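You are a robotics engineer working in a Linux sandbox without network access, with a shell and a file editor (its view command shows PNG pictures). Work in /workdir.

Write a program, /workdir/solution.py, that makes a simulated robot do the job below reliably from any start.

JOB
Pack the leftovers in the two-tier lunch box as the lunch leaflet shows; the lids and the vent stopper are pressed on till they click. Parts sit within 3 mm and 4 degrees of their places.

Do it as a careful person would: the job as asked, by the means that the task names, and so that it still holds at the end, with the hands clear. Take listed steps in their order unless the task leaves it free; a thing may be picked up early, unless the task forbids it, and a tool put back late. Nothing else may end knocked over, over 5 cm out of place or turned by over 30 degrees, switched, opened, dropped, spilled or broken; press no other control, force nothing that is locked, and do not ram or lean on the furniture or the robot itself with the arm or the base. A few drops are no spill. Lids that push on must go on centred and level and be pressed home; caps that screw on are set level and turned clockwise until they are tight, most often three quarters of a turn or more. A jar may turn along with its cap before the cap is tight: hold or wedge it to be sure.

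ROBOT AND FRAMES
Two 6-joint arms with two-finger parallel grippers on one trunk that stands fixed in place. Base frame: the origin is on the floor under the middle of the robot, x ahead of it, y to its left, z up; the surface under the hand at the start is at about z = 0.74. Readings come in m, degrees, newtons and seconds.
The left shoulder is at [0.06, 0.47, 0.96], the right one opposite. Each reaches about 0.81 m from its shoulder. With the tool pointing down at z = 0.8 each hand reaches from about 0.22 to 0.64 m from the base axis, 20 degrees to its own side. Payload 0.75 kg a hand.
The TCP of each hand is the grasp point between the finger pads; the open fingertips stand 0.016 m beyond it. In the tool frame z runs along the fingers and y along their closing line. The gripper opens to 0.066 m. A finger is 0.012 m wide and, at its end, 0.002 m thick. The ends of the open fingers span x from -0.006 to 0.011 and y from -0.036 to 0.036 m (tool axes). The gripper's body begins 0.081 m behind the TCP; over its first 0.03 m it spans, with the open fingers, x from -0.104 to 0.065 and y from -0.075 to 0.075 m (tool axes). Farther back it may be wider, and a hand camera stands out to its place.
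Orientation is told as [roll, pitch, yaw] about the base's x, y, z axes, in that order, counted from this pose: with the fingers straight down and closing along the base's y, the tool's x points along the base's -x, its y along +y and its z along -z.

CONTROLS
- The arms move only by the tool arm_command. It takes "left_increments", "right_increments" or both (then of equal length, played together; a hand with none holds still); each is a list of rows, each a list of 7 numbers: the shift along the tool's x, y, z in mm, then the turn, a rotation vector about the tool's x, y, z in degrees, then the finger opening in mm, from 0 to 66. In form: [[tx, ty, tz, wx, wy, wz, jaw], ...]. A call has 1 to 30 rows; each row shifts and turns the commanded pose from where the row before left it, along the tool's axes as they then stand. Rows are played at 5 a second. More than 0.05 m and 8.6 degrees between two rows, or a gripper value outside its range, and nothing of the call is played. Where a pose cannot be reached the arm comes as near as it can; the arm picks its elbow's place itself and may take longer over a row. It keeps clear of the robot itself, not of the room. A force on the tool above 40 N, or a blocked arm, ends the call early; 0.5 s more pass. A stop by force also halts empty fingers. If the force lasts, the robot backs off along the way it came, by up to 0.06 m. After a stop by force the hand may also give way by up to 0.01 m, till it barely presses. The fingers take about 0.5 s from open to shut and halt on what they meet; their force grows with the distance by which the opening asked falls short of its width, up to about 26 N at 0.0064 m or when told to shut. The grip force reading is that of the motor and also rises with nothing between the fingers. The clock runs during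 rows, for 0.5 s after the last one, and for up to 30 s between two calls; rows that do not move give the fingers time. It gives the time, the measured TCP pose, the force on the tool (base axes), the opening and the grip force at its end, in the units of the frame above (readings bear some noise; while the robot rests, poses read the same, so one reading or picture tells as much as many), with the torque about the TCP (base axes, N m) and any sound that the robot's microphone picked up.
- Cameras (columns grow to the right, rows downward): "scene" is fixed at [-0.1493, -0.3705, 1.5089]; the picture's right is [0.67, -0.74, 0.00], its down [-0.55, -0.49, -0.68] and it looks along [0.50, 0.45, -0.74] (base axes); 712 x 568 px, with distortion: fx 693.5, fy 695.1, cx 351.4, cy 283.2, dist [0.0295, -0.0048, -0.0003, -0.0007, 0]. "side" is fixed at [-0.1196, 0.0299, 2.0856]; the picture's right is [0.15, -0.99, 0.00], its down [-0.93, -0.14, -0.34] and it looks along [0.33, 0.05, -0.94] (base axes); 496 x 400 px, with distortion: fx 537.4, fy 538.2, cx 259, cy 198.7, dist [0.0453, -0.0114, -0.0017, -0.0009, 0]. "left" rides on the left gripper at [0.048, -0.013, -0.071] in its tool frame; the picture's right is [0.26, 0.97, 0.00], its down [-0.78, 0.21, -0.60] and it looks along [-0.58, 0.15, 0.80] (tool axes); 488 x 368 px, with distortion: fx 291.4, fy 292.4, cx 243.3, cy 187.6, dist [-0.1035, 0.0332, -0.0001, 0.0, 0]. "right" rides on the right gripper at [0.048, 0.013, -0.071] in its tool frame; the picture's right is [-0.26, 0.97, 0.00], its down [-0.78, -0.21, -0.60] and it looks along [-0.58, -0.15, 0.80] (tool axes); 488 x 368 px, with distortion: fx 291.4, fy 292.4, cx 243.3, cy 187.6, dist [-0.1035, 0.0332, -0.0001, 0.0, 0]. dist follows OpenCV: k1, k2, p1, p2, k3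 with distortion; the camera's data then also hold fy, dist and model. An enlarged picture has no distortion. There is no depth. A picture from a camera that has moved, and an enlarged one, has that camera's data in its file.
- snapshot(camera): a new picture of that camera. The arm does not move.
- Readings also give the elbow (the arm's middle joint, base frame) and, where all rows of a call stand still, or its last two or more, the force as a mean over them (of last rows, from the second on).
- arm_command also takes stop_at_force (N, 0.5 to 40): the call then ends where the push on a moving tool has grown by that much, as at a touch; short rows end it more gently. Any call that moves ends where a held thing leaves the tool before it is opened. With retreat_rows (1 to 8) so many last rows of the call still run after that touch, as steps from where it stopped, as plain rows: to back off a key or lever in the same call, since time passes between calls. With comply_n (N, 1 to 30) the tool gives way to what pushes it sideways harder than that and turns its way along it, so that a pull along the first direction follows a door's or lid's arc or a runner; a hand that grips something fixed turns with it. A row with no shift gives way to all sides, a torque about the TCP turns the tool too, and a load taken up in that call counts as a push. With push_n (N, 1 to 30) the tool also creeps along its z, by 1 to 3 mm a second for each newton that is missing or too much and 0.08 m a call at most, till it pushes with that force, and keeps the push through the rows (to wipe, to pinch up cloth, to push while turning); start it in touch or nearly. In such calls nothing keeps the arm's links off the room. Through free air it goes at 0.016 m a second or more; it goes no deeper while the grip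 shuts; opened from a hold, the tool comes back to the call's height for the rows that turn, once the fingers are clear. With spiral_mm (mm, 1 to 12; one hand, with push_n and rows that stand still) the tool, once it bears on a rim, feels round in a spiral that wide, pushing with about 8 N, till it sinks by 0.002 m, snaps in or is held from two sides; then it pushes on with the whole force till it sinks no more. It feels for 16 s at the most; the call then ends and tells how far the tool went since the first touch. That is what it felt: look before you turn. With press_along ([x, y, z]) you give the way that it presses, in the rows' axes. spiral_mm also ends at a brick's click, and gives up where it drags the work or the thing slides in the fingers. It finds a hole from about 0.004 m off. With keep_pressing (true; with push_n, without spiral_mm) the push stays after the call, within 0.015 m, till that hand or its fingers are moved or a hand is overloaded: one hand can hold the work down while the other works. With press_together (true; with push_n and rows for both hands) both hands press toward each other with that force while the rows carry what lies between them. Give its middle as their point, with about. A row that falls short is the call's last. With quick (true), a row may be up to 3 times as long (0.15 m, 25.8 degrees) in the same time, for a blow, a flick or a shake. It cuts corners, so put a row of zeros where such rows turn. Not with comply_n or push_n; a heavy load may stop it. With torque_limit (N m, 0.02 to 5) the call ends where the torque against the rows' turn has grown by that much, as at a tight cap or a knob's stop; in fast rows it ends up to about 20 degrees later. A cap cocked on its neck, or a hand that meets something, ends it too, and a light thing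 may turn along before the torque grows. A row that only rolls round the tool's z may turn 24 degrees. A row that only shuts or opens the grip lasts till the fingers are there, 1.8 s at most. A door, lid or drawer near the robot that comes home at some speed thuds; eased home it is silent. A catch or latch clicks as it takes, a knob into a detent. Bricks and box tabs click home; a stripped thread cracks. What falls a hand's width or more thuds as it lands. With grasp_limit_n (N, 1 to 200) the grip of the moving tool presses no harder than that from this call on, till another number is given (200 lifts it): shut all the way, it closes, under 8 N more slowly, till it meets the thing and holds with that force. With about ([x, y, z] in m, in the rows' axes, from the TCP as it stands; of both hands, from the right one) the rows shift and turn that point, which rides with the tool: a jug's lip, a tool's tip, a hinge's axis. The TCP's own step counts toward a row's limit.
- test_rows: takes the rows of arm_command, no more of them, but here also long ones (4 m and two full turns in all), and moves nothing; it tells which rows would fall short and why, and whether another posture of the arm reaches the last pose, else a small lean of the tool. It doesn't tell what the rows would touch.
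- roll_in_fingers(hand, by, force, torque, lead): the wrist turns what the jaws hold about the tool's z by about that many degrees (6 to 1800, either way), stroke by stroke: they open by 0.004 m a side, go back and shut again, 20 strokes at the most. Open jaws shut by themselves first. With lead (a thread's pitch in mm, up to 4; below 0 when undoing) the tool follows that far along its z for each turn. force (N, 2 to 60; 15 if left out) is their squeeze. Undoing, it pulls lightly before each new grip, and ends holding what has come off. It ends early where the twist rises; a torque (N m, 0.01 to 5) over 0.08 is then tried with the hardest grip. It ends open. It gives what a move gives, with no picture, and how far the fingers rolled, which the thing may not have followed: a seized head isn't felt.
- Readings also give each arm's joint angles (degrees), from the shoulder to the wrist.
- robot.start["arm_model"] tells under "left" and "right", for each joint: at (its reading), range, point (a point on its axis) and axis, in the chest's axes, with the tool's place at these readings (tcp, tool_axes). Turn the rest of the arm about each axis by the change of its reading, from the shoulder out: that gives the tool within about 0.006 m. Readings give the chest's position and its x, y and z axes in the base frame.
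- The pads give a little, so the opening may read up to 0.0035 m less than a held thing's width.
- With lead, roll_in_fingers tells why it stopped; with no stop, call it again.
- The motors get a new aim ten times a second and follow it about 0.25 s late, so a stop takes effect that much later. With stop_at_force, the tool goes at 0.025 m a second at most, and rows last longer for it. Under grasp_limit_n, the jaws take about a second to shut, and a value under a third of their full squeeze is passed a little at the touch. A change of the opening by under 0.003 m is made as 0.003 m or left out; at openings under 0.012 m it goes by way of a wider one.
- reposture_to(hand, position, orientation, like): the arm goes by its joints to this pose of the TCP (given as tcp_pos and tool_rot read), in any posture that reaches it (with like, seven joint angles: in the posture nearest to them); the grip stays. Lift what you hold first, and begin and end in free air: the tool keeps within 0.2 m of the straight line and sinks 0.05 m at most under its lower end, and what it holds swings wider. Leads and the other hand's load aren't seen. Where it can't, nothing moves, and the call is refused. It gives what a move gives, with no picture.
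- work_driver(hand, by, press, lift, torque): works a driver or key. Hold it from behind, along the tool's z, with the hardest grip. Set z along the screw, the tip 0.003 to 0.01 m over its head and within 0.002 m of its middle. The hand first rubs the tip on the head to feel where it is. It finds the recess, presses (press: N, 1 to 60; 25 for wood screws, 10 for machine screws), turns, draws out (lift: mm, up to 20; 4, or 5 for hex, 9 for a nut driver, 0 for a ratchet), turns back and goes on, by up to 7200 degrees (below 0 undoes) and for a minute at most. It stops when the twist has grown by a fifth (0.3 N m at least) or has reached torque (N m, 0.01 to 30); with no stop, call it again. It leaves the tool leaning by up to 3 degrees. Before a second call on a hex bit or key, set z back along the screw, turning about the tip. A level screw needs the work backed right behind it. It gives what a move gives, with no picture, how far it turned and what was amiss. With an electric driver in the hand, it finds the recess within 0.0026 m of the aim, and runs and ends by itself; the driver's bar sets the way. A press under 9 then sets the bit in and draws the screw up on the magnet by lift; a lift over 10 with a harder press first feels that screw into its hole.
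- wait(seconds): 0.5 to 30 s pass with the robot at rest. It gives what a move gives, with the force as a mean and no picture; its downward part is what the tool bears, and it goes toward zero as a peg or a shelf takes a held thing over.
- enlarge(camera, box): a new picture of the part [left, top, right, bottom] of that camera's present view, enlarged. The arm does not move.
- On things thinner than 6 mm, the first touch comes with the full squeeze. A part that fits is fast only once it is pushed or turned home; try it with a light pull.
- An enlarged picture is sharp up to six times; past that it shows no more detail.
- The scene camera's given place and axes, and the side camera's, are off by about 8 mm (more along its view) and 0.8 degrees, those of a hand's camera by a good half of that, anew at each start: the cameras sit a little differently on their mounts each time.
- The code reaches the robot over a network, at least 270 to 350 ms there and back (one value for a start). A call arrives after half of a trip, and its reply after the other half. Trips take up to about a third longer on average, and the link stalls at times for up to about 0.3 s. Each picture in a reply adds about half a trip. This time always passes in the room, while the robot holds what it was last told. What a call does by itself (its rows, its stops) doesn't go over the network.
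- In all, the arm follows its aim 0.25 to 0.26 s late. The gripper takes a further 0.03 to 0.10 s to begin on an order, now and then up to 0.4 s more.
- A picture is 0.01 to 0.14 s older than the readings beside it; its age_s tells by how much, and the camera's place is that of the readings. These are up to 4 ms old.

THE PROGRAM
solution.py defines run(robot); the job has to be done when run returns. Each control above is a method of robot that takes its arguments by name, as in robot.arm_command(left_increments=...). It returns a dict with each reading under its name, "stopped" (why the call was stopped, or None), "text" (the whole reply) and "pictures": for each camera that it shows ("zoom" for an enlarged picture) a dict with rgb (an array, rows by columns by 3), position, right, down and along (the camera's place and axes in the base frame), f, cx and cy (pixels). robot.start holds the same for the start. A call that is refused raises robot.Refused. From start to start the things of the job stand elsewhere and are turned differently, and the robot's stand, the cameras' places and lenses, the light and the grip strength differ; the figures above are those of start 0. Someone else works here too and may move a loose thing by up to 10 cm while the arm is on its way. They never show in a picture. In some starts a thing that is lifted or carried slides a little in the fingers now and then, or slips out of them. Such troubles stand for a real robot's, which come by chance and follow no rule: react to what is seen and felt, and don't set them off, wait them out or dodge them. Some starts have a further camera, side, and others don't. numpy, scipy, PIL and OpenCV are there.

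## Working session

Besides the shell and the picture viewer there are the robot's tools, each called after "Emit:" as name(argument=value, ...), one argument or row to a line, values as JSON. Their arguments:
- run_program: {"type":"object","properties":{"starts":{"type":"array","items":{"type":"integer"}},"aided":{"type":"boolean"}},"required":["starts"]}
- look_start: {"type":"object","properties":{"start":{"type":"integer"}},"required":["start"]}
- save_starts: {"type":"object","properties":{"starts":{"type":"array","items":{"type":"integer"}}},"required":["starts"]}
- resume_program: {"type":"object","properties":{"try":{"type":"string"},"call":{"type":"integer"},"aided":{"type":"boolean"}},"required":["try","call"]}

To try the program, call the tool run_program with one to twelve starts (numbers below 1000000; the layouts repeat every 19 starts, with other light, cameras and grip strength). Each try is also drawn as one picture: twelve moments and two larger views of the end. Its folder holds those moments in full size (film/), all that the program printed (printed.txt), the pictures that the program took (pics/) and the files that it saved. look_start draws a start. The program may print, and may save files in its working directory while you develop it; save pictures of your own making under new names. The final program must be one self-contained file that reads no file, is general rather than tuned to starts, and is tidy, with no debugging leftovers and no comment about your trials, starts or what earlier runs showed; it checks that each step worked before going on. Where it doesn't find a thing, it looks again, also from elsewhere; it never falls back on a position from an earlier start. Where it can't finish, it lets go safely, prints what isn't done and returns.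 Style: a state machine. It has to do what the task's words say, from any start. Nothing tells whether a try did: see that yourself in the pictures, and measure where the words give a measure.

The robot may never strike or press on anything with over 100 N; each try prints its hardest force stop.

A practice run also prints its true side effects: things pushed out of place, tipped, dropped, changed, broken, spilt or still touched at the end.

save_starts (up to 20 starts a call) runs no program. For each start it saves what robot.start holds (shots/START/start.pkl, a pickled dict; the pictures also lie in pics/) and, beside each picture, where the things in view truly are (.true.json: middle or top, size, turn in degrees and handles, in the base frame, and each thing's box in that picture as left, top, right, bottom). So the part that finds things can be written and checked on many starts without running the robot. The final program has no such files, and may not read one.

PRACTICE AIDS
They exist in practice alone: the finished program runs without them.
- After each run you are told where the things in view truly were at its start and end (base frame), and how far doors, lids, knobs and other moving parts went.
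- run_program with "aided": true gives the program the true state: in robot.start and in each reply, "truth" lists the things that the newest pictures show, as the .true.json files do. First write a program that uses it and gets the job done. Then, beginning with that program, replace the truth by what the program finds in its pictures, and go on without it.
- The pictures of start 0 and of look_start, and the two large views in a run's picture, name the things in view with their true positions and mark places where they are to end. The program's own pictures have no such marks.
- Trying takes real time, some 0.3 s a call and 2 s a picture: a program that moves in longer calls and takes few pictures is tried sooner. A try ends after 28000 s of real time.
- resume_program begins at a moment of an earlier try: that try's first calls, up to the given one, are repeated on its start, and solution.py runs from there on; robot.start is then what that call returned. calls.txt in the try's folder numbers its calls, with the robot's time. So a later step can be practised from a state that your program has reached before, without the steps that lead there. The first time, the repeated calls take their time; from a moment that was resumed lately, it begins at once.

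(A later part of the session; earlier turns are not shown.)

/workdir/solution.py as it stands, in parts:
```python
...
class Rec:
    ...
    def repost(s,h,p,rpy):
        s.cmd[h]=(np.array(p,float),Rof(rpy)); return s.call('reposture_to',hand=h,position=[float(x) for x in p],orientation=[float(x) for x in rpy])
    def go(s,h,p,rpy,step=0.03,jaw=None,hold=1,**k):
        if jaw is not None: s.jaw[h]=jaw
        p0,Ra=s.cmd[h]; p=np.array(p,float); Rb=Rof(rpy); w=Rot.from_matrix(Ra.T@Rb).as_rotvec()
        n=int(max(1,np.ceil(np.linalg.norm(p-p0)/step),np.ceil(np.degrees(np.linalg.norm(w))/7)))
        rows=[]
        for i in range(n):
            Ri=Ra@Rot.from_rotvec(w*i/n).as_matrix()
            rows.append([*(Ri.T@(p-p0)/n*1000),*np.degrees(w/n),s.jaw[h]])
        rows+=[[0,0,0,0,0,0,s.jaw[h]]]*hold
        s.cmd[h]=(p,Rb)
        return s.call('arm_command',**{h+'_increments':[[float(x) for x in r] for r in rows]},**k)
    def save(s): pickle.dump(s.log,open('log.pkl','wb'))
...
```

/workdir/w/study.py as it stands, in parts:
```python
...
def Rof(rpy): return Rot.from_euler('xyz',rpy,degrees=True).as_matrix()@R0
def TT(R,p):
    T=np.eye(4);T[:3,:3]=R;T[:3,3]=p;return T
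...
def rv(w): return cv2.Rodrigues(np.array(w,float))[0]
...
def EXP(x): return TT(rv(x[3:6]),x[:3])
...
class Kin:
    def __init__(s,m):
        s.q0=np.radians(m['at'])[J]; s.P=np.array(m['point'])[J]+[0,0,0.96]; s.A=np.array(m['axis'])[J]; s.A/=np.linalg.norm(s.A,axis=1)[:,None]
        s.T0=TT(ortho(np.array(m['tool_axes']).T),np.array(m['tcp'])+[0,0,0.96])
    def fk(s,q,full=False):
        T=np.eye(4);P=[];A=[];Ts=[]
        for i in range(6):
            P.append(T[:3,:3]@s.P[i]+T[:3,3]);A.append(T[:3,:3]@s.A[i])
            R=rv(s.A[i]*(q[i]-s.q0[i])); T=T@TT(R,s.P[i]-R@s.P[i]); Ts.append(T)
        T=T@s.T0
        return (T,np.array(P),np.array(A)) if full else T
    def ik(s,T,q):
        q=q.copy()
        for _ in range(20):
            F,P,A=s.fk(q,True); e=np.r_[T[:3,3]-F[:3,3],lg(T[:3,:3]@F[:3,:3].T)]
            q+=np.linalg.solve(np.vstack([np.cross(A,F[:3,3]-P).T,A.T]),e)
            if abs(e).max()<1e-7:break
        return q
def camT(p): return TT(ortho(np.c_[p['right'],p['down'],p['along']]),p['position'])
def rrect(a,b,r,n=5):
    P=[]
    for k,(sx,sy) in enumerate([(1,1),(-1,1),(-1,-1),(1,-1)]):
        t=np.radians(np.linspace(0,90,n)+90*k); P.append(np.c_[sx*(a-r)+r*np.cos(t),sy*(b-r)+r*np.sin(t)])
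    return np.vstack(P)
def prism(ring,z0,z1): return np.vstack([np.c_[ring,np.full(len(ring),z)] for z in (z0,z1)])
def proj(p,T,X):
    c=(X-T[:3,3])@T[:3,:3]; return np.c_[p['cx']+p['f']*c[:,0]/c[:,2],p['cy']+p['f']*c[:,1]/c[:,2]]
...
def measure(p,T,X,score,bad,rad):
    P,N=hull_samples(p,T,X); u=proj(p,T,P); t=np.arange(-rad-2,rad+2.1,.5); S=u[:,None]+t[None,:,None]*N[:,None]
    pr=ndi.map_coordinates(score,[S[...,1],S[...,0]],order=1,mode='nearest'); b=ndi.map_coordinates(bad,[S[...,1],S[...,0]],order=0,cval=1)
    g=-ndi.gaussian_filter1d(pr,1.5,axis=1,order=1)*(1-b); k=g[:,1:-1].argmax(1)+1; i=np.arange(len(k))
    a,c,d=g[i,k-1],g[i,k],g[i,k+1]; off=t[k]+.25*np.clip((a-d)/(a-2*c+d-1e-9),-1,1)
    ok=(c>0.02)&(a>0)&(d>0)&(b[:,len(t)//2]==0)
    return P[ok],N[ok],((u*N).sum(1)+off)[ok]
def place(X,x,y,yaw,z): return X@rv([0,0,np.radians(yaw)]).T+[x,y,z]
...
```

View /workdir/runs/007_start5/vis.png

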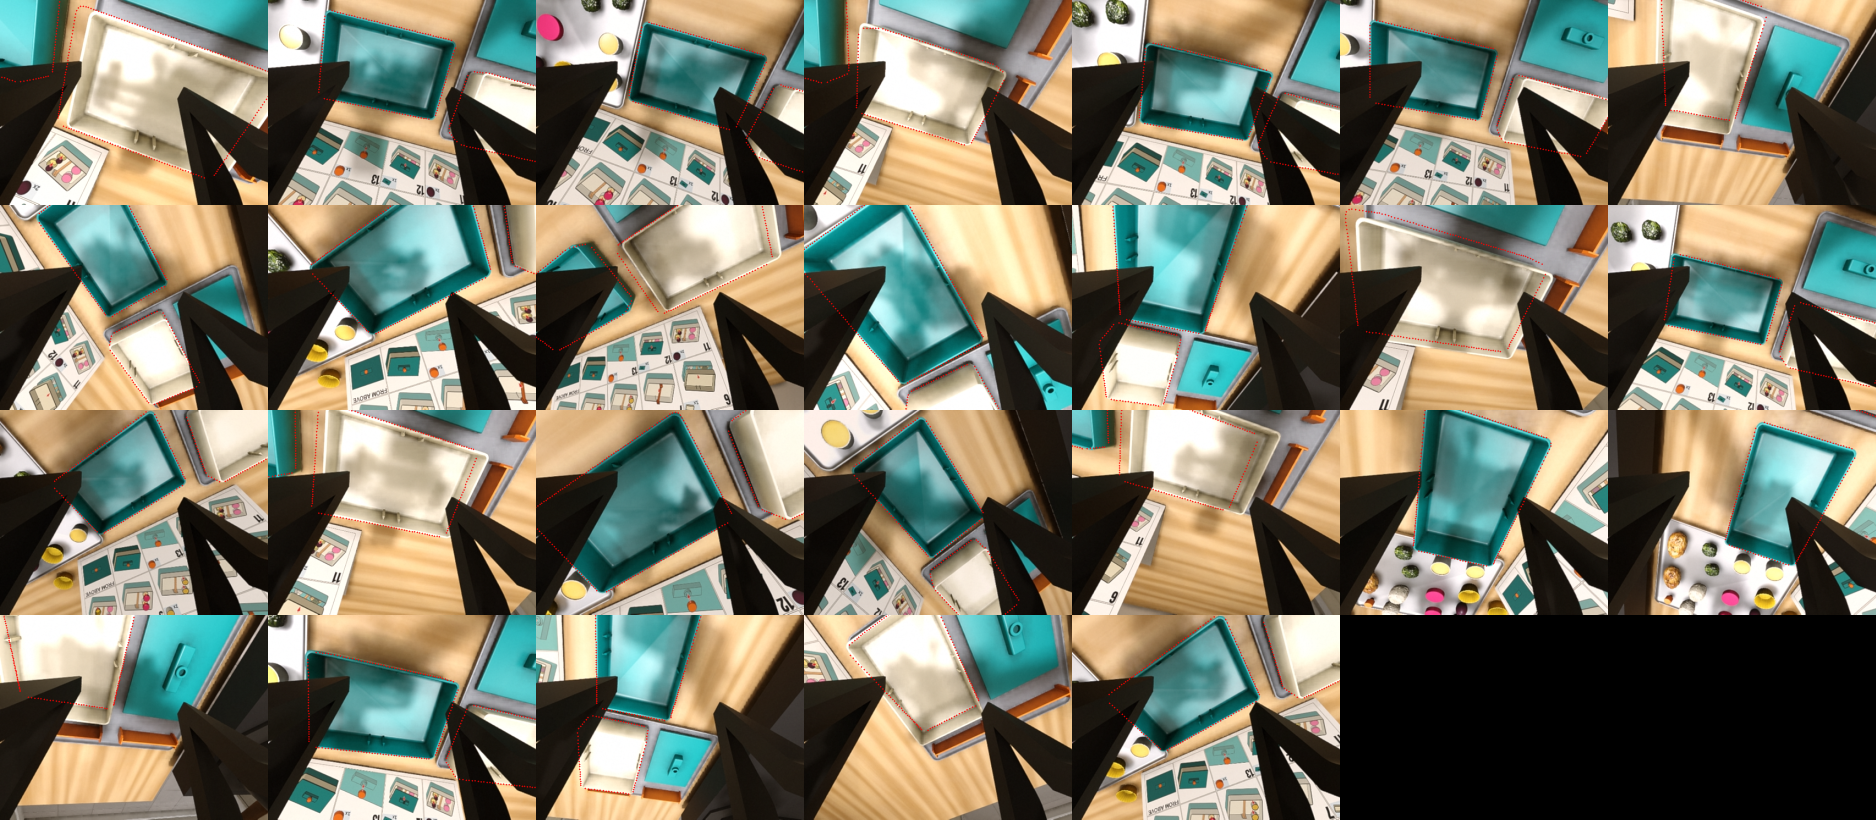

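```bash
cd /workdir; cat > w/study2.py <<'E'
from study import *
run=sys.argv[1]
log=pickle.load(open(run+'/log.pkl','rb')); st=log[0][2]; kin=Kin(st['arm_model']['left'])
tr={t['name']:t for t in st['truth']}; lo=tr['lower lunch box tier']; up=tr['upper lunch box tier']
XL=place(prism(rrect(.098,.065,.007),0.0005,.0535),*lo['centre'][:2],lo['yaw'],.74)
XU=place(prism(rrect(.098,.065,.007),0.0065,.0535),*up['centre'][:2],up['yaw'],.744)
V=pickle.load(open(run+'/poses.pkl','rb'))
C=np.linalg.inv(TT(Rof(st['left_tool_rot']),st['left_tcp_pos']))@camT(st['pictures']['left'])
def grav(q):
    F,P,A=kin.fk(q,True); coms=[(P[1]+P[2])/2,(P[2]+P[3])/2,(P[3]+P[4])/2,(P[4]+P[5])/2,F[:3,3]-F[:3,2]*.11-F[:3,0]*.01]; m=[.8,.3,.4,.15,.6]
    return np.array([sum(np.cross(c-P[j],[0,0,-9.81*mm])@A[j] for k,(c,mm) in enumerate(zip(coms,m)) if k+1>=j) for j in range(6)])
for v in V:
    v['g']=grav(v['q']); v['qc']=kin.ik(TT(v['cmd'][1],v['cmd'][0]),v['q']); v['qr']=np.radians(v['r']['left_joint angles'])[J]
    im=cv2.GaussianBlur(log[v['i']][2]['pictures']['zoom']['rgb'].astype(np.float32),(0,0),.7); R,G,B=im.transpose(2,0,1)
    v['teal']=np.clip((B-R)/(B+R+30),-.3,.3); v['cream']=im.min(2)/255; v['bad']=(ndi.binary_dilation(im.max(2)<45,iterations=3)&~(v['teal']>0.15)).astype(float)
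def model(x,v):
    q=v['q']+x[:6]+x[12:18]*v['g']+x[18:24]*np.tanh(v['g']/0.05)+x[24:30]*np.sign(v['qc']-v['q'])+x[33:39]*(v['q']-V[1]['q'])
    return kin.fk(q)@C@EXP(x[6:12])
def box(x,P):
    c=np.r_[lo['centre'][:2],0]; return (P-c)@rv([0,0,x[32]]).T+c+[x[30],x[31],0]
def fit(sig,x,cream):
    for rad in ((25,12,6,3) if not x.any() else (4,2)):
        for v in V:
            T=model(x,v)
            v['M']=measure(v['p'],T,XL,v['teal'],v['bad'],rad) if x.any() else (v['P'][:v['nl']],v['N'][:v['nl']],v['d'][:v['nl']])
            v['U']=measure(v['p'],T,XU,v['cream'],v['bad'],rad)
        uc=cream and rad<7
        act=sig>0; x[~act]=0
        def f(y):
            x=np.zeros(len(sig)); x[act]=y; r=[]
            for v in V:
                T=model(x,v); P,N,d=v['M']; r.append((proj(v['p'],T,box(x,P))*N).sum(1)-d)
                if uc: P,N,d=v['U']; r.append(((proj(v['p'],T,P)*N).sum(1)-d)*.5)
            return np.r_[np.concatenate(r),y/sig[act]*.5]
        o=least_squares(f,x[act],loss='soft_l1',f_scale=.5,x_scale=sig[act]); x[act]=o.x
    print('med res px',np.median(abs(o.fun)).round(3),np.percentile(abs(o.fun),90).round(2))
    print(' off',np.degrees(x[:6]),'mount',x[6:9]*1e3,np.degrees(x[9:12]),'\n comp',np.degrees(x[12:18]),'play',np.degrees(x[18:24]),'dirplay',np.degrees(x[24:30]),'scale%',x[33:39]*100,'box',x[30:32]*1e3,np.degrees(x[32]))
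    return x
S=lambda a,b,c,d:np.r_[[.05]*6,[.004]*3,[.01]*3,[a]*6,[b]*6,[c]*6,.001,.001,.01,[d]*6]
x=fit(S(0,0,0,0),np.zeros(39),True)
x=fit(S(.02,0,0,0),x,True)
x=fit(S(.02,.01,0,0),x,True)
x=fit(S(.02,.01,.01,0),x,True)
x=fit(S(.02,.01,.01,.02),x,True)
for v in V:
    T=model(x,v); P,N,d=v['M']
    if len(P)>60:
        o=least_squares(lambda y:(proj(v['p'],T@EXP(y),box(x,P))*N).sum(1)-d,np.zeros(6),loss='soft_l1',f_scale=.3)
        print(v['i'],'free',o.x[:3]*1e3,np.degrees(o.x[3:]),np.median(abs(o.fun)).round(2),'g',v['g'],'cmd-q',np.degrees(v['qc']-v['q']),'q-qr',np.degrees(v['q']-v['qr']).round(1))
E
cd w; time python3 study2.py ../runs/007_start5; cd ..; python3 w/study.py runs/007_start13 >/dev/null; cd w; python3 study2.py ../runs/007_start13 | head -15
```

```text
med res px 0.43 1.32
 off [-1.7  -1.08  0.52  4.37 -0.09 -1.11] mount [ 2.07 -0.77  3.62] [ 0.28 -0.4  -0.25] 
 comp [0. 0. 0. 0. 0. 0.] play [0. 0. 0. 0. 0. 0.] dirplay [0. 0. 0. 0. 0. 0.] scale% [0. 0. 0. 0. 0. 0.] box [ 1.8  -0.24] 0.162204665256494
med res px 0.327 0.99
 off [-1.68 -1.53  0.94  4.21  0.47 -0.98] mount [ 2.31 -2.33  7.89] [ 0.54 -0.5  -0.32] 
 comp [ 0.    0.01 -0.21  2.2   1.29 -6.57] play [0. 0. 0. 0. 0. 0.] dirplay [0. 0. 0. 0. 0. 0.] scale% [0. 0. 0. 0. 0. 0.] box [1.85 0.01] 0.11869631085327605
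med res px 0.321 1.0
 off [-1.69 -1.45  0.81  4.21  0.39 -1.01] mount [ 2.33 -2.4   7.74] [ 0.5  -0.5  -0.31] 
 comp [ 0.    0.01 -0.17  2.09  2.21 -0.09] play [-0.   -0.05  0.03  0.   -0.15 -0.52] dirplay [0. 0. 0. 0. 0. 0.] scale% [0. 0. 0. 0. 0. 0.] box [1.86 0.  ] 0.11484359268720554
med res px 0.33 1.01
 off [-1.72 -1.25  0.85  4.27  0.34 -1.09] mount [ 2.44 -2.31  7.24] [ 0.46 -0.5  -0.31] 
 comp [-0.   -0.01 -0.19  1.62  2.1  -0.11] play [-0.   -0.05  0.03  0.02 -0.16 -0.71] dirplay [ 0.04  0.05 -0.   -0.01 -0.    0.07] scale% [0. 0. 0. 0. 0. 0.] box [ 1.78 -0.22] 0.10631078263400036
med res px 0.262 0.89
 off [-1.31  2.89  0.49  4.04  0.27 -1.17] mount [ 2.52 -2.17  6.1 ] [ 0.41 -0.49 -0.31] 
 comp [-0.   -0.61  0.02  0.29  1.14 -0.  ] play [ 0.    0.08  0.02 -0.04 -0.01 -0.01] dirplay [ 0.   -0.08 -0.   -0.02  0.01  0.02] scale% [ 1.58  3.96 -0.76 -0.98 -0.25  0.05] box [-1.02 -1.57] -0.45471685000257134
32 free [-1.39 -2.6  -0.73] [-0.63  0.15  0.24] 0.12 g [ 0.    7.51  3.34 -0.08 -0.12 -0.  ] cmd-q [ 0.27 -0.12 -1.08  0.18  0.36  0.43] q-qr [-0.  -0.   0.1 -0.   0.1 -0.1]
35 free [ 4.   -1.73 -0.53] [-0.43 -0.7  -0.12] 0.13 g [ 0.    7.61  3.43 -0.12 -0.04  0.01] cmd-q [ 0.2  -1.16 -1.    0.23 -0.07  0.21] q-qr [-0.   0.1 -0.  -0.1 -0.  -0. ]
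41 free [-0.68 14.27 -0.61] [3.01 0.25 0.3 ] 0.17 g [ 0.    7.16  3.35 -0.03 -0.07 -0.  ] cmd-q [ 0.1  -0.29 -0.9   0.41  0.54  0.15] q-qr [ 0.   0.1 -0.1 -0.1  0.1  0. ]
44 free [-1.56  3.89 -0.63] [0.73 0.33 0.28] 0.08 g [ 0.    6.7   3.32 -0.03 -0.11 -0.  ] cmd-q [-0.09 -2.18 -0.36  0.2   0.05 -0.09] q-qr [ 0.  -0.  -0.1 -0.   0.1  0. ]
50 free [-1.59  0.95 -0.91] [0.08 0.32 0.23] 0.07 g [ 0.    6.05  3.4  -0.06  0.    0.  ] cmd-q [ 0.05 -0.18 -0.92  0.26  0.2  -0.23] q-qr [ 0.  -0.1  0.1 -0.  -0.   0. ]
53 free [ 1.12 -1.82  0.25] [-0.4  -0.22 -0.09] 0.07 g [ 0.    7.15  3.34  0.06 -0.01 -0.01] cmd-q [ 0.19 -0.49 -0.43 -0.16 -0.33 -0.29] q-qr [ 0.   0.  -0.1 -0.1  0.1 -0.1]
59 free [ 1.91 -1.02  0.86] [-0.23 -0.65 -0.19] 0.15 g [ 0.    6.48  3.09 -0.1  -0.02 -0.  ] cmd-q [ 0.14 -0.28 -0.67  0.29  0.06  0.44] q-qr [ 0.1 -0.1  0.1 -0.  -0.  -0. ]
62 free [-5.18 -3.72 -3.17] [-1.09  1.38  0.67] 0.17 g [ 0.    6.65  3.24  0.06 -0.02  0.  ] cmd-q [ 0.24 -0.88 -1.02 -0.1   0.51  0.42] q-qr [ 0.  -0.1  0.1 -0.  -0.   0. ]
68 free [ 1.18 -0.12 -0.04] [-0.08 -0.19  0.18] 0.08 g [ 0.    6.82  3.33 -0.1  -0.11 -0.  ] cmd-q [ 0.17 -0.57 -0.38  0.36 -0.12  0.21] q-qr [-0.   0.1 -0.  -0.1  0.  -0. ]
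71 free [0.42 2.4  0.26] [ 0.45 -0.03 -0.19] 0.11 g [ 0.    6.98  3.4   0.07 -0.06 -0.01] cmd-q [ 0.16 -1.63  0.09  0.18 -0.15 -0.28] q-qr [-0.   0.1 -0.2 -0.1  0.1 -0. ]
77 free [-0.07  3.86 -0.63] [ 1.04 -0.17 -0.09] 0.16 g [ 0.    7.34  3.12  0.04 -0.15 -0.  ] cmd-q [ 0.31 -0.37 -0.8   0.    0.17 -0.14] q-qr [ 0.1  0.1 -0.1 -0.1  0.1  0. ]
80 free [-0.7   2.69  0.4 ] [0.57 0.1  0.43] 0.16 g [ 0.    7.88  3.36 -0.13 -0.12 -0.01] cmd-q [-0.03 -1.97 -0.66  0.38 -0.12  0.29] q-qr [ 0.1  0.  -0.   0.   0.1 -0. ]
86 free [ 1.45  0.55 -0.28] [ 0.09 -0.38 -0.27] 0.19 g [ 0.    6.76  3.2   0.03 -0.03  0.  ] cmd-q [ 0.25 -0.27 -0.94 -0.22  0.28 -0.28] q-qr [ 0.   0.1 -0.2 -0.1  0.   0.1]
89 free [ 5.55  2.87 -1.8 ] [ 0.45 -1.29 -0.61] 0.1 g [ 0.    6.85  3.25  0.   -0.13  0.01] cmd-q [ 0.23 -0.39 -0.55  0.07  0.24  0.12] q-qr [ 0.1  0.1 -0.2 -0.1  0.1  0. ]
95 free [-0.34 10.52 -1.97] [2.5  0.06 0.52] 0.23 g [ 0.    7.13  3.25  0.01 -0.11 -0.01] cmd-q [ 0.28 -0.23 -1.14 -0.12  0.57 -0.02] q-qr [-0.   0.1  0.  -0.   0.  -0. ]
98 free [-11.6   -5.78  -5.97] [-1.44  2.43  1.27] 0.13 g [ 0.    6.49  3.37  0.05 -0.02  0.  ] cmd-q [ 0.24 -2.39 -0.3  -0.36 -0.03  0.34] q-qr [ 0.  -0.   0.2  0.  -0.1  0.1]
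104 free [ 0.83 -2.02 -0.22] [-0.49 -0.09 -0.07] 0.1 g [ 0.    6.63  3.32  0.07 -0.03 -0.01] cmd-q [ 0.18 -0.42 -0.78 -0.17  0.41 -0.21] q-qr [ 0.   0.1 -0.1 -0.1  0.1 -0. ]
med res px 0.464 1.25
 off [-0.95 -0.3  -0.57  1.91 -2.01 -1.23] mount [-1.9  -7.94  1.87] [-0.6   0.65  0.61] 
 comp [0. 0. 0. 0. 0. 0.] play [0. 0. 0. 0. 0. 0.] dirplay [0. 0. 0. 0. 0. 0.] scale% [0. 0. 0. 0. 0. 0.] box [ 3.43 -1.38] 0.3636489139750493
med res px 0.261 1.18
 off [-0.89  2.33 -2.83  1.8  -1.62 -1.38] mount [-0.48 -5.36 -0.14] [-0.32  0.39  0.38] 
 comp [ 0.   -0.27  0.44 -0.65 -0.05  0.58] play [0. 0. 0. 0. 0. 0.] dirplay [0. 0. 0. 0. 0. 0.] scale% [0. 0. 0. 0. 0. 0.] box [ 2.54 -1.66] 0.1172084808251862
med res px 0.276 1.19
 off [-0.94  2.31 -2.72  1.84 -1.51 -1.54] mount [-0.41 -5.37 -0.03] [-0.32  0.38  0.37] 
 comp [ 0.   -0.26  0.38 -1.8   0.3   0.05] play [-0.    0.07 -0.08  0.11 -0.06  0.22] dirplay [0. 0. 0. 0. 0. 0.] scale% [0. 0. 0. 0. 0. 0.] box [ 2.   -1.64] 0.10635169754732118
med res px 0.297 1.06
 off [-1.19  1.82 -1.28  1.96 -1.79 -1.79] mount [-1.69 -6.31 -0.63] [-0.45  0.5   0.54] 
 comp [-0.   -0.18 -0.07 -1.    4.53 -0.08] play [-0.    0.06 -0.05  0.07 -0.6  -0.54] dirplay [-0.03  0.03  0.04 -0.04  0.1   0.11] scale% [0. 0. 0. 0. 0. 0.] box [ 3.88 -1.86] 0.12335112919517308
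med res px 0.401 1.13
 off [-1.25 -0.05  0.48  2.08 -1.86 -1.69] mount [-1.03 -6.58 -0.86] [-0.84  0.51  0.51] 
 comp [-0.    0.09 -0.69  0.88  4.28  0.01] play [ 0.   -0.    0.02  0.08 -0.52  0.08] dirplay [-0.    0.03  0.01 -0.05  0.06  0.14] scale% [-1.41 -0.99  0.92  2.79  1.91 -0.39] box [ 4.23 -1.94] 0.33999442955021164
real	0m9.936s
user	0m16.858s
sys	0m0.100s
```

```bash
cd /workdir/w; cat > study3.py <<'E'
from study import *
for run in ('../runs/007_start5','../runs/007_start13')[:1]:
    log=pickle.load(open(run+'/log.pkl','rb')); st=log[0][2]; kin=Kin(st['arm_model']['left'])
    q0=None
    for i,(n,k,r,cmd) in enumerate(log):
        if i>106 and n=='arm_command' and i<157:
            q=kin.ik(TT(Rof(r['left_tool_rot']),r['left_tcp_pos']),np.radians(r['left_joint angles'])[J]); qc=kin.ik(TT(*cmd['left'][::-1]),q)
            if q0 is None:q0=q
            print(i,(cmd['left'][0]-[.36,.13,.92])*1e3,(np.array(r['left_tcp_pos'])-[.36,.13,.92])*1e3,'q',np.degrees(q-q0),'e',np.degrees(qc-q),r['left_ft_force'])
E
python3 study3.py | tr -s ' '
```

```text
107 [2. 0. 0.] [ -0.2 3.6 -19.1] q [0. 0. 0. 0. 0. 0.] e [ 0.09 -2.13 -0.47 0.01 0.05 0.42] [2.6, -5.0, -0.7]
108 [4. 0. 0.] [ 0.3 3.4 -18.7] q [-0.06 0.01 -0.1 0.07 0.02 -0.08] e [-0.04 -1.89 -0.76 -0.06 0.18 0.31] [-1.3, 1.6, -3.0]
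109 [6. 0. 0.] [ 1.9 3.5 -17.5] q [-0.18 -0.02 -0.3 -0.02 0.04 -0.07] e [-0.1 -1.61 -0.97 0.03 0.31 0.11] [-1.5, 1.5, -2.4]
110 [8. 0. 0.] [ 4.1 3. -15.5] q [-0.37 -0.05 -0.66 0.03 0.08 -0.27] e [-0.1 -1.33 -1. -0.02 0.42 0.12] [-3.1, 3.1, -2.1]
111 [10. 0. 0.] [ 6.8 2.5 -13. ] q [-0.6 -0.05 -1.19 0.08 0.24 -0.41] e [-0.05 -1.08 -0.88 -0.07 0.41 0.08] [-3.6, 1.9, -2.4]
112 [12. 0. 0.] [ 8.4 2.4 -11.3] q [-0.73 -0.04 -1.55 0.07 0.45 -0.54] e [-0.1 -0.84 -0.92 -0.06 0.35 0.03] [-4.1, 3.6, -2.2]
113 [10. 0. 0.] [ 8.6 2.3 -11.1] q [-0.74 -0.01 -1.63 0.07 0.51 -0.55] e [ 0.09 -1.12 -0.44 -0.06 0.14 0.22] [0.4, 0.0, -0.4]
114 [8. 0. 0.] [ 8.2 1.9 -11.2] q [-0.67 -0. -1.63 0.07 0.5 -0.58] e [ 0.2 -1.38 -0.03 -0.06 0. 0.43] [1.7, -2.3, 0.9]
115 [6. 0. 0.] [ 6.5 1.8 -11.9] q [-0.51 -0.06 -1.39 0.08 0.46 -0.42] e [ 0.23 -1.57 0.12 -0.07 -0.11 0.46] [3.2, -3.1, 0.1]
116 [4. 0. 0.] [ 3.5 2.6 -14.9] q [-0.31 -0.07 -0.76 0.11 0.26 -0.24] e [ 0.21 -1.81 -0.11 -0.1 -0.06 0.46] [4.8, -4.8, 0.4]
117 [2. 0. 0.] [ 2.3 2.2 -15.6] q [-0.14 -0.07 -0.62 0.04 0.19 -0.14] e [ 0.23 -2.06 0.14 -0.03 -0.14 0.56] [5.1, -5.2, 0.5]
118 [0. 0. 0.] [ -0.4 2.8 -17.6] q [ 0.06 -0.16 -0.05 0.07 -0. 0.04] e [ 0.22 -2.21 -0.03 -0.06 -0.09 0.56] [5.6, -6.8, -0.1]
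119 [-2. 0. 0.] [ -2.5 2.9 -19.2] q [ 0.27 -0.17 0.31 0.01 -0.13 0.27] e [ 0.2 -2.44 -0. -0. -0.11 0.53] [5.6, -5.5, -1.7]
120 [-4. 0. 0.] [ -4.7 2.7 -19.7] q [ 0.46 -0.33 0.67 0.1 -0.27 0.43] e [ 0.2 -2.52 0.02 -0.09 -0.11 0.56] [6.4, -6.6, -0.4]
121 [-6. 0. 0.] [ -6.8 3. -19.4] q [ 0.64 -0.64 1.11 0.11 -0.41 0.6 ] e [ 0.22 -2.45 -0.05 -0.1 -0.12 0.58] [5.4, -6.2, -0.5]
122 [-8. 0. 0.] [ -9. 2.7 -19. ] q [ 0.9 -0.93 1.5 0.04 -0.57 0.89] e [ 0.14 -2.4 -0.06 -0.03 -0.09 0.48] [6.0, -7.0, -1.1]
123 [-10. 0. 0.] [-10.4 3.2 -19.2] q [ 0.99 -1.15 1.89 0.05 -0.75 1.08] e [ 0.25 -2.42 -0.08 -0.04 -0.05 0.49] [5.3, -5.6, -0.2]
124 [-12. 0. 0.] [-12.6 3.1 -18.9] q [ 1.21 -1.41 2.26 0.06 -0.85 1.29] e [ 0.22 -2.39 -0.07 -0.05 -0.08 0.47] [5.9, -6.2, -1.1]
125 [-10. 0. 0.] [-12.6 3. -18.7] q [ 1.22 -1.41 2.22 0.06 -0.81 1.3 ] e [ 0.02 -2.16 -0.41 -0.05 0.01 0.26] [0.6, -1.4, -2.4]
126 [-8. 0. 0.] [-11.5 3. -17.8] q [ 1.12 -1.44 2.07 0.05 -0.78 1.3 ] e [-0.07 -1.89 -0.63 -0.04 0.12 0.07] [-1.5, 1.4, -2.9]
127 [-6. 0. 0.] [-10. 2.9 -16.8] q [ 0.96 -1.46 1.89 0.1 -0.79 1.13] e [-0.11 -1.64 -0.83 -0.09 0.27 0.05] [-1.6, 2.1, -2.3]
128 [-4. 0. 0.] [ -7.3 3.4 -14.8] q [ 0.67 -1.53 1.59 0.07 -0.7 0.76] e [-0.01 -1.33 -0.9 -0.06 0.32 0.23] [-1.9, 2.0, -2.6]
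129 [-2. 0. 0.] [ -5. 2.9 -12.4] q [ 0.5 -1.53 1.09 0.04 -0.49 0.6 ] e [-0.03 -1.08 -0.79 -0.03 0.25 0.19] [-3.5, 3.5, -1.8]
130 [0. 0. 0.] [-2.9 2. -9.8] q [ 0.38 -1.51 0.53 0.02 -0.22 0.5 ] e [-0.1 -0.86 -0.61 -0.01 0.13 0.11] [-4.4, 3.3, -1.2]
131 [0. 2. 0.] [-2. 2.6 -9.8] q [ 0.22 -1.53 0.56 0.09 -0.31 0.31] e [-0.11 -1.12 -0.21 -0.08 0.05 0.13] [1.5, -1.9, 0.7]
132 [0. 4. 0.] [ -1.3 4.7 -10.6] q [-0.03 -1.5 0.68 0.1 -0.18 0.06] e [-0.03 -1.42 0.11 -0.09 -0.24 0.21] [2.9, -3.3, 0.7]
133 [0. 6. 0.] [ -1.3 6.5 -12. ] q [-0.19 -1.56 1.06 0.1 -0.36 -0. ] e [-0.04 -1.63 0.16 -0.09 -0.22 0.1 ] [3.5, -5.2, 0.8]
134 [0. 8. 0.] [ -1.6 8.3 -14.2] q [-0.32 -1.5 1.43 0.11 -0.5 -0.14] e [-0.08 -1.96 0.22 -0.1 -0.24 0.07] [3.3, -5.1, 0.4]
135 [ 0. 10. 0.] [ -2.5 11.1 -16.8] q [-0.48 -1.63 2.17 0.12 -0.83 -0.31] e [-0.1 -2.1 -0.1 -0.11 -0.06 0.07] [4.6, -5.4, -0.4]
136 [ 0. 12. 0.] [ -2.1 13.5 -18.6] q [-0.69 -1.63 2.55 0.05 -1. -0.51] e [-0.05 -2.37 -0.06 -0.04 -0.05 0.09] [5.2, -6.2, -0.5]
137 [ 0. 10. 0.] [ -2.1 13.6 -18.5] q [-0.7 -1.65 2.56 0.05 -0.99 -0.52] e [ 0.13 -2.08 -0.49 -0.04 0.1 0.27] [1.3, 0.5, -2.6]
138 [0. 8. 0.] [ -2.5 12.6 -18.1] q [-0.6 -1.64 2.47 0.12 -0.97 -0.54] e [ 0.21 -1.82 -0.82 -0.11 0.24 0.47] [-0.6, 1.4, -2.1]
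139 [0. 6. 0.] [ -1.4 10.5 -15.7] q [-0.52 -1.67 2.01 0.1 -0.91 -0.45] e [ 0.29 -1.52 -0.79 -0.09 0.33 0.54] [-2.2, 2.3, -1.9]
140 [0. 4. 0.] [ -1.6 8.4 -13.5] q [-0.35 -1.7 1.6 0.17 -0.69 -0.29] e [ 0.29 -1.22 -0.82 -0.16 0.27 0.56] [-2.5, 2.0, -1.9]
141 [0. 2. 0.] [ -1.7 5.8 -11.3] q [-0.08 -1.74 1.2 0.09 -0.6 0.01] e [ 0.19 -0.91 -0.85 -0.08 0.34 0.43] [-2.7, 4.1, -1.9]
142 [0. 0. 0.] [-1. 3.8 -9.2] q [ 0.03 -1.7 0.71 0.07 -0.43 0.13] e [ 0.25 -0.67 -0.8 -0.06 0.34 0.48] [-3.8, 4.5, -1.7]
143 [ 0. -2. 0.] [-1. 1.5 -7.4] q [ 0.2 -1.64 0.25 0.14 -0.25 0.17] e [ 0.25 -0.45 -0.78 -0.13 0.31 0.6 ] [-4.7, 5.9, -0.4]
144 [ 0. -4. 0.] [-0.7 -1.1 -6.2] q [ 0.39 -1.42 -0.35 0.13 -0. 0.37] e [ 0.23 -0.4 -0.62 -0.12 0.24 0.57] [-4.4, 6.1, -0.8]
145 [ 0. -6. 0.] [-1.3 -2.4 -6. ] q [ 0.55 -1.32 -0.55 0.13 0.09 0.53] e [ 0.23 -0.21 -0.87 -0.12 0.31 0.57] [-4.4, 5.3, -1.5]
146 [ 0. -8. 0.] [-0.8 -4.8 -6.2] q [ 0.7 -0.92 -1.16 0.14 0.3 0.68] e [ 0.24 -0.34 -0.71 -0.13 0.27 0.58] [-5.1, 5.9, -0.3]
147 [ 0. -10. 0.] [-1.1 -7.2 -6.6] q [ 0.95 -0.54 -1.69 0.07 0.53 0.96] e [ 0.15 -0.43 -0.64 -0.06 0.22 0.47] [-4.4, 5.4, -0.9]
148 [ 0. -12. 0.] [-0.6 -9. -6.5] q [ 1.05 -0.24 -2.2 0.07 0.74 1.15] e [ 0.21 -0.45 -0.58 -0.06 0.18 0.44] [-3.9, 6.4, -1.4]
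149 [ 0. -10. 0.] [-0.6 -9.1 -6.6] q [ 1.06 -0.22 -2.22 0.07 0.73 1.16] e [ 0.04 -0.75 -0.11 -0.06 0.02 0.27] [0.8, -0.9, 0.9]
150 [ 0. -8. 0.] [-1.4 -8.3 -7.7] q [ 1.03 -0.22 -1.98 0.16 0.71 1.11] e [-0.09 -1.03 0.11 -0.15 -0.13 0.16] [1.7, -2.2, 1.0]
151 [ 0. -6. 0.] [ -1.8 -5.9 -10.6] q [ 0.89 -0.19 -1.44 0.12 0.5 1.08] e [-0.12 -1.34 0.03 -0.11 -0.09 0.02] [2.5, -3.6, 0.7]
152 [ 0. -4. 0.] [ -1.8 -2.9 -13.1] q [ 0.67 -0.21 -0.9 0.06 0.33 0.77] e [-0.06 -1.6 -0.08 -0.05 -0.09 0.17] [4.5, -4.2, 0.8]
153 [ 0. -2. 0.] [ -2.2 -1.2 -14.8] q [ 0.53 -0.25 -0.49 0.14 0.16 0.6 ] e [-0.09 -1.84 -0.04 -0.13 -0.09 0.17] [4.3, -4.6, 0.3]
154 [0. 0. 0.] [ -1.9 1.3 -16.4] q [ 0.33 -0.31 -0.06 0.07 0.01 0.41] e [-0.05 -2.06 -0.03 -0.06 -0.1 0.2 ] [4.4, -5.8, 0.1]
155 [0. 0. 2.] [ -1.9 1.5 -16.4] q [ 0.31 -0.33 -0.01 0.07 -0.01 0.39] e [-0.03 -2.16 -0.28 -0.06 0.24 0.21] [2.7, -3.2, -1.2]
156 [0. 0. 4.] [ -2.3 1.9 -16.1] q [ 0.31 -0.37 -0.02 0.08 0.17 0.48] e [-0.03 -2.24 -0.48 -0.07 0.4 0.12] [2.3, -0.8, -3.3]
```

```bash
cd /workdir; df -h . | tail -1; rm runs/007_start13/log.pkl; mkdir -p src
cat > src/10_geometry.py <<'E'
"""Packs the two-tier lunch box in the order of the lunch leaflet."""
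import cv2
import numpy as np
from scipy import ndimage
from scipy.optimize import least_squares
from scipy.spatial.transform import Rotation

MM = 0.001
DEG = np.pi / 180
TABLE_Z = 0.74
UP = np.array([0.0, 0.0, 1.0])
TOOL_DOWN = np.diag([-1.0, 1.0, -1.0])


# ---------------------------------------------------------------- geometry

def turn(rotvec):
    return cv2.Rodrigues(np.asarray(rotvec, float))[0]


def rotvec_of(rotation):
    return Rotation.from_matrix(rotation).as_rotvec()


def pose(position=(0, 0, 0), rotation=None):
    out = np.eye(4)
    out[:3, 3] = position
    if rotation is not None:
        out[:3, :3] = rotation
    return out


def flat_pose(x, y, z, yaw=0.0):
    return pose((x, y, z), turn(UP * yaw))


def small_pose(twist):
    return pose(twist[:3], turn(twist[3:6]))


def inverse(a):
    return pose(-a[:3, :3].T @ a[:3, 3], a[:3, :3].T)


def apply(a, points):
    return np.asarray(points) @ a[:3, :3].T + a[:3, 3]


def shifted(a, offset):
    return pose(a[:3, 3] + offset, a[:3, :3])


def raised(a, height):
    return shifted(a, UP * height)


def blend(a, b, share):
    spin = rotvec_of(b[:3, :3] @ a[:3, :3].T)
    return pose(a[:3, 3] + share * (b[:3, 3] - a[:3, 3]), turn(spin * share) @ a[:3, :3])


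def difference(a, b):
    """Shift and turn, in base axes, that lead from pose a to pose b."""
    return np.r_[b[:3, 3] - a[:3, 3], rotvec_of(b[:3, :3] @ a[:3, :3].T)]


def yaw_of(a):
    return np.arctan2(a[1, 0], a[0, 0])


def tilt_of(a):
    return np.arccos(min(1.0, abs(a[2, 2])))


def wrap(angle, period=2 * np.pi):
    return (angle + period / 2) % period - period / 2


def nearest_rotation(matrix):
    u, _, vt = np.linalg.svd(matrix)
    return u @ vt


def norm(vector):
    return float(np.linalg.norm(vector))


def tool_rotation(yaw=0.0, pitch=0.0, roll=0.0):
    """Fingers down, leaned by roll and pitch, then turned about the vertical."""
    return Rotation.from_euler("xyz", [roll, pitch, yaw]).as_matrix() @ TOOL_DOWN


def angles_of(rotation):
    return Rotation.from_matrix(rotation @ TOOL_DOWN).as_euler("xyz", degrees=True)
E
cat > dev_rec.py <<'E'
import pickle, time as _time
class Recorder:
    def __init__(s,robot):
        s._r=robot; s.start=robot.start; s.Refused=robot.Refused; s.log=[]; s.n=0; s.truth=robot.start.get('truth'); s.t0=_time.time()
    def __getattr__(s,name):
        def call(**k):
            r=getattr(s._r,name)(**k); s.n+=1
            if r.get('truth'): s.truth=r['truth']
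            s.log.append((name,k,{a:b for a,b in r.items() if a!='pictures'},bool(r.get('pictures'))))
            return r
        return call
    def save(s): pickle.dump((s.start,s.log),open('log.pkl','wb'))
LOGF=open('dev.txt','w')
def dbg(*a):
    print(*a,file=LOGF,flush=True)
np.set_printoptions(precision=2,suppress=True,linewidth=220)
E
cat > src/20_arm.py <<'E'


# ---------------------------------------------------------------- arms

class Interrupted(Exception):
    """A move ended before its last row."""


class Arm:
    """One arm: its kinematics, the errors of its readings and the play of its joints.

    Poses are true poses in the base frame, that is, corrected by the calibration.
    """

    JOINTS = [0, 1, 3, 4, 5, 6]
    LINK_MASSES = (0.8, 0.3, 0.4, 0.15, 0.6)
    LEVERS = np.array([0.5, 0.5, 0.35, 0.2, 0.2, 0.06])
    # Spread of the calibration: joint zeros, sag per N m, camera shift, camera turn.
    ERROR_SPREAD = np.r_[[2.5 * DEG] * 6, 0.15 * DEG, 0.2 * DEG, 1.0 * DEG, 1.0 * DEG,
                         [4 * MM] * 3, [0.5 * DEG] * 3]

    def __init__(self, robot, side):
        self.robot, self.side = robot, side
        start = robot.start
        model = start["arm_model"][side]
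        chest = np.array(start["chest position"])
        self.zero = np.radians(model["at"])[self.JOINTS]
        self.limits = np.radians(model["range"])[self.JOINTS]
        self.points = np.array(model["point"])[self.JOINTS] + chest
        axes = np.array(model["axis"])[self.JOINTS]
        self.axes = axes / np.linalg.norm(axes, axis=1)[:, None]
        self.home = pose(np.array(model["tcp"]) + chest, nearest_rotation(np.array(model["tool_axes"]).T))
        self.shoulder = self.points[1]
        self.error = np.zeros(len(self.ERROR_SPREAD))
        # How far the command must lead each joint to move it down (row 0) or up (row 1).
        self.lead = np.radians([[-0.15, -2.2, -0.85, -0.2, -0.15, -0.2], [0.15, -0.4, 0.0, 0.2, 0.3, 0.2]])
        self.jaw = 66.0
        self.take(start)
        self.mount = inverse(self.read) @ camera_pose(start["pictures"][side])
        self.command = self.read

    # -- kinematics

    def chain(self, q):
        """Tool pose, and a point and the direction of each joint's axis."""
        frame = np.eye(4)
        points, axes = np.empty((6, 3)), np.empty((6, 3))
        for i in range(6):
            points[i] = apply(frame, self.points[i])
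            axes[i] = frame[:3, :3] @ self.axes[i]
            spin = turn(self.axes[i] * (q[i] - self.zero[i]))
            frame = frame @ pose(self.points[i] - spin @ self.points[i], spin)
        return frame @ self.home, points, axes

    def jacobian(self, q):
        tool, points, axes = self.chain(q)
        return tool, np.vstack([np.cross(axes, tool[:3, 3] - points).T, axes.T])

    def solve(self, target, seed):
        """Joint angles near seed for a tool pose, or None where there are none."""
        q = np.array(seed, float)
        for _ in range(40):
            tool, jacobian = self.jacobian(q)
            miss = difference(tool, target)
            if np.abs(miss).max() < 1e-6:
                return q
            step = np.linalg.solve(jacobian.T @ jacobian + 1e-7 * np.eye(6), jacobian.T @ miss)
            q += step * min(1.0, 0.4 / np.abs(step).max())
        return None

    def gravity(self, q):
        """Torque of the arm's weight on the shoulder, elbow, forearm and wrist."""
        tool, points, axes = self.chain(q)
        centres = np.vstack([(points[1:5] + points[2:6]) / 2, apply(tool, (-0.01, 0, -0.11))])
        weights = -9.81 * np.outer(self.LINK_MASSES, UP)
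        torque = [np.cross(centres[j - 1:] - points[j], weights[j - 1:]).sum(0) @ axes[j] for j in range(1, 5)]
        return np.array(torque) - (7.0, 3.3, 0.0, 0.0)

    @staticmethod
    def joint_error(error, gravity):
        return error[:6] + np.r_[0.0, error[6:10] * gravity, 0.0]

    def true_tool(self, q):
        return self.chain(q + self.joint_error(self.error, self.gravity(q)))[0]

    def true_camera(self, q, gravity, error):
        return self.chain(q + self.joint_error(error, gravity))[0] @ self.mount @ small_pose(error[10:])

    def joints_for(self, target, seed):
        """Readings at which the tool truly has the pose target, or None."""
        q = self.solve(target, seed)
        return None if q is None else q - self.joint_error(self.error, self.gravity(q))

    def take(self, reply):
        side = self.side
        self.read = pose(reply[side + "_tcp_pos"], tool_rotation(*np.radians(reply[side + "_tool_rot"])[::-1]))
        angles = np.radians(reply[side + "_joint angles"])[self.JOINTS]
        solved = self.solve(self.read, angles)
        self.q = solved if solved is not None and np.abs(solved - angles).max() < 2 * DEG else angles
        self.gap = reply[side + "_finger_gap"]
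        self.force = np.array(reply[side + "_ft_force"])
        self.text = reply["text"]

    @property
    def tool(self):
        return self.true_tool(self.q)

    # -- moving

    def play(self, commands, jaws, **options):
        """Plays a list of commanded poses, one row each."""
        for first in range(0, len(commands), 30):
            rows = []
            for command, jaw in list(zip(commands, jaws))[first:first + 30]:
                step = inverse(self.command) @ command
                rows.append([float(v) for v in (*step[:3, 3] / MM, *rotvec_of(step[:3, :3]) / DEG, jaw)])
                self.command = command
            reply = self.robot.arm_command(**{self.side + "_increments": rows}, **options)
            self.take(reply)
            if reply["stopped"]:
                raise Interrupted(reply["stopped"])

    def follow(self, path, still=0.1 * MM, rest=1, **options):
        """Moves through joint readings, leading each joint across its play."""
        before, commands = self.q, []
        sense = np.zeros(6, int)
        for q in path:
            moving = np.abs(q - before) * self.LEVERS > still
            sense = np.where(moving, np.sign(q - before), sense).astype(int)
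            before = np.where(moving, q, before)
            aim = q + np.where(sense == 0, self.lead.mean(0), np.where(sense > 0, self.lead[1], self.lead[0]))
            command = self.chain(aim)[0]
            last = commands[-1] if commands else self.command
            gap = difference(last, command)
            parts = int(max(norm(gap[:3]) / 0.048, norm(gap[3:]) / (8.3 * DEG))) + 1
            commands += [blend(last, command, (i + 1) / parts) for i in range(parts)]
        commands += commands[-1:] * rest
        self.play(commands, [self.jaw] * len(commands), **options)
        return sense, aim - self.q

    def learn_play(self, sense, lead, gain):
        for joint in np.nonzero(sense)[0]:
            row = int(sense[joint] > 0)
            self.lead[row, joint] += gain * np.clip(lead[joint] - self.lead[row, joint], -0.6 * DEG, 0.6 * DEG)

    def line(self, targets, step, spin=7.5 * DEG):
        """Joint readings along straight lines through targets, easing into the last."""
        path, here, q = [], self.tool, self.q
        for index, target in enumerate(targets):
            gap = difference(here, target)
            count = int(max(norm(gap[:3]) / step, norm(gap[3:]) / spin)) + 1
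            shares = np.arange(1, count + 1) / count
            if index == len(targets) - 1 and count > 1:
                shares = np.r_[shares[:-1], 1 - 0.45 / count, 1 - 0.15 / count, 1.0]
            for share in shares:
                q = self.joints_for(blend(here, target, share), q)
                if q is None:
                    raise Interrupted("out of reach")
                path.append(q)
            here = target
        return path

    def move(self, *targets, step=30 * MM, **options):
        sense, lead = self.follow(self.line(targets, step), **options)
        self.learn_play(sense, lead, 0.4)

    def settle(self, target, tolerance=0.5 * MM, tries=6):
        """Corrects what friction has left of the error; returns the rest of it."""
        goal = self.joints_for(target, self.q)
        for attempt in range(tries + 1):
            miss = difference(self.tool, target)
            size = max(norm(miss[:3]), 0.08 * norm(miss[3:]))
            if size < tolerance or attempt == tries:
                return size
            sense, lead = self.follow([goal], still=0.4 * tolerance)
            self.learn_play(sense, lead, 0.7)

    def reposture(self, target):
        """Moves by the joints; this also makes the commanded pose known again."""
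        command = self.chain(self.joints_for(target, self.q) + self.lead.mean(0))[0]
        self.take(self.robot.reposture_to(hand=self.side, position=command[:3, 3].tolist(),
                                          orientation=angles_of(command[:3, :3]).tolist()))
        self.command = command

    def fingers(self, opening, rows=2, **options):
        self.jaw = float(np.clip(opening / MM, 0, 66))
        self.play([self.command] * rows, [self.jaw] * rows, **options)


def camera_pose(picture):
    axes = np.column_stack([picture["right"], picture["down"], picture["along"]])
    return pose(picture["position"], nearest_rotation(axes))
E
mkdir -p dev; mv dev_rec.py dev/rec.py
cat > dev/e1.py <<'E'
def run(robot):
    robot=Recorder(robot)
    try: exp(robot)
    finally: robot.save()
def exp(robot):
    A={s:Arm(robot,s) for s in ('left','right')}
    FULL=[0,0,488,368]
    def P(x,y,z,yaw=0,pitch=0,roll=0): return pose((x,y,z),tool_rotation(yaw*DEG,pitch*DEG,roll*DEG))
    for s,sg in(('left',1),('right',-1)):
        A[s].reposture(P(0.28,0.5*sg,1.12,0,10))
    robot.snapshot(camera='scene')
    tr=robot.truth; lo=[t for t in tr if t['name'].startswith('lower')][0]['centre']; up=[t for t in tr if t['name'].startswith('upper')][0]['centre']
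    dx,dy=up[0]-.426,up[1]-.37
    views={'left':[P(lo[0]-.04,max(lo[1],.1),1.0,0,20),P(lo[0]-.02,max(lo[1],.08),.92,-60,15),P(lo[0]-.05,max(lo[1],.1),.95,60,10),P(.35+dx,.42+dy,1.02,0,20),P(.33+dx,.40+dy,.92,-90,20),P(.28+dx,.38+dy,.90,45,5,10),P(.27,.03,.95,-90,5),P(.33,.18,1.05,0,-10)],
      'right':[P(.35+dx,-.2+min(dy,0),1.0,0,20),P(.33+dx,-.18+min(dy,0),.92,60,15),P(.33,-.15,.95,-60,10),P(.48,-.25,1.02,0,20),P(.3,-.06,.93,90,10),P(.42,-.2,.90,-90,15,5),P(.28,-.25,.88,45,5,-10)]}
    rng=np.random.default_rng(1)
    for s,a in A.items():
        for v in views[s]:
            try:
                a.move(v); d=difference(a.tool,v); dbg(s,'move',d[:3]*1e3,d[3:]/DEG,a.lead.ravel()/DEG)
            except Interrupted as e: dbg('int',e); a.reposture(a.tool); continue
            robot.enlarge(camera=s,box=FULL)
        for it in range(6):
            v=P(rng.uniform(.28,.42),rng.uniform(.06,.25)*(1 if s=='left' else -1),.9,rng.uniform(-60,60),rng.uniform(-10,10),rng.uniform(-10,10))
            try:
                for name,t,st in (('far',v,30),('down',raised(v,-.04),8),('small',shifted(raised(v,-.04),rng.normal(size=3)*.002),8)):
                    a.move(t,step=st*MM); d=difference(a.tool,t); n=robot.n; e=a.settle(t,0.4*MM); dbg(s,name,d[:3]*1e3,d[3:]/DEG,'settle',robot.n-n,round(e*1e3,2))
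                a.move(v)
            except Interrupted as e: dbg('int',e); a.reposture(a.tool)
        dbg(a.lead/DEG)
        for jaw in (0,66):
            a.fingers(jaw*MM); robot.enlarge(camera=s,box=[110,70,380,270])
        a.move(P(0.28,0.5*(1 if s=='left' else -1),1.12,0,10))
E
cat > build.sh <<'E'
#!/bin/bash
cd /workdir; cat src/*.py > w/lib.py
if [ -n "$1" ]; then cat w/lib.py dev/rec.py "$@" > solution.py; else cp w/lib.py solution.py; fi
python3 -m py_compile solution.py
E
chmod +x build.sh; ./build.sh dev/e1.py
```

```text
/dev/vda        252G  1.7G   80G   3% /
```

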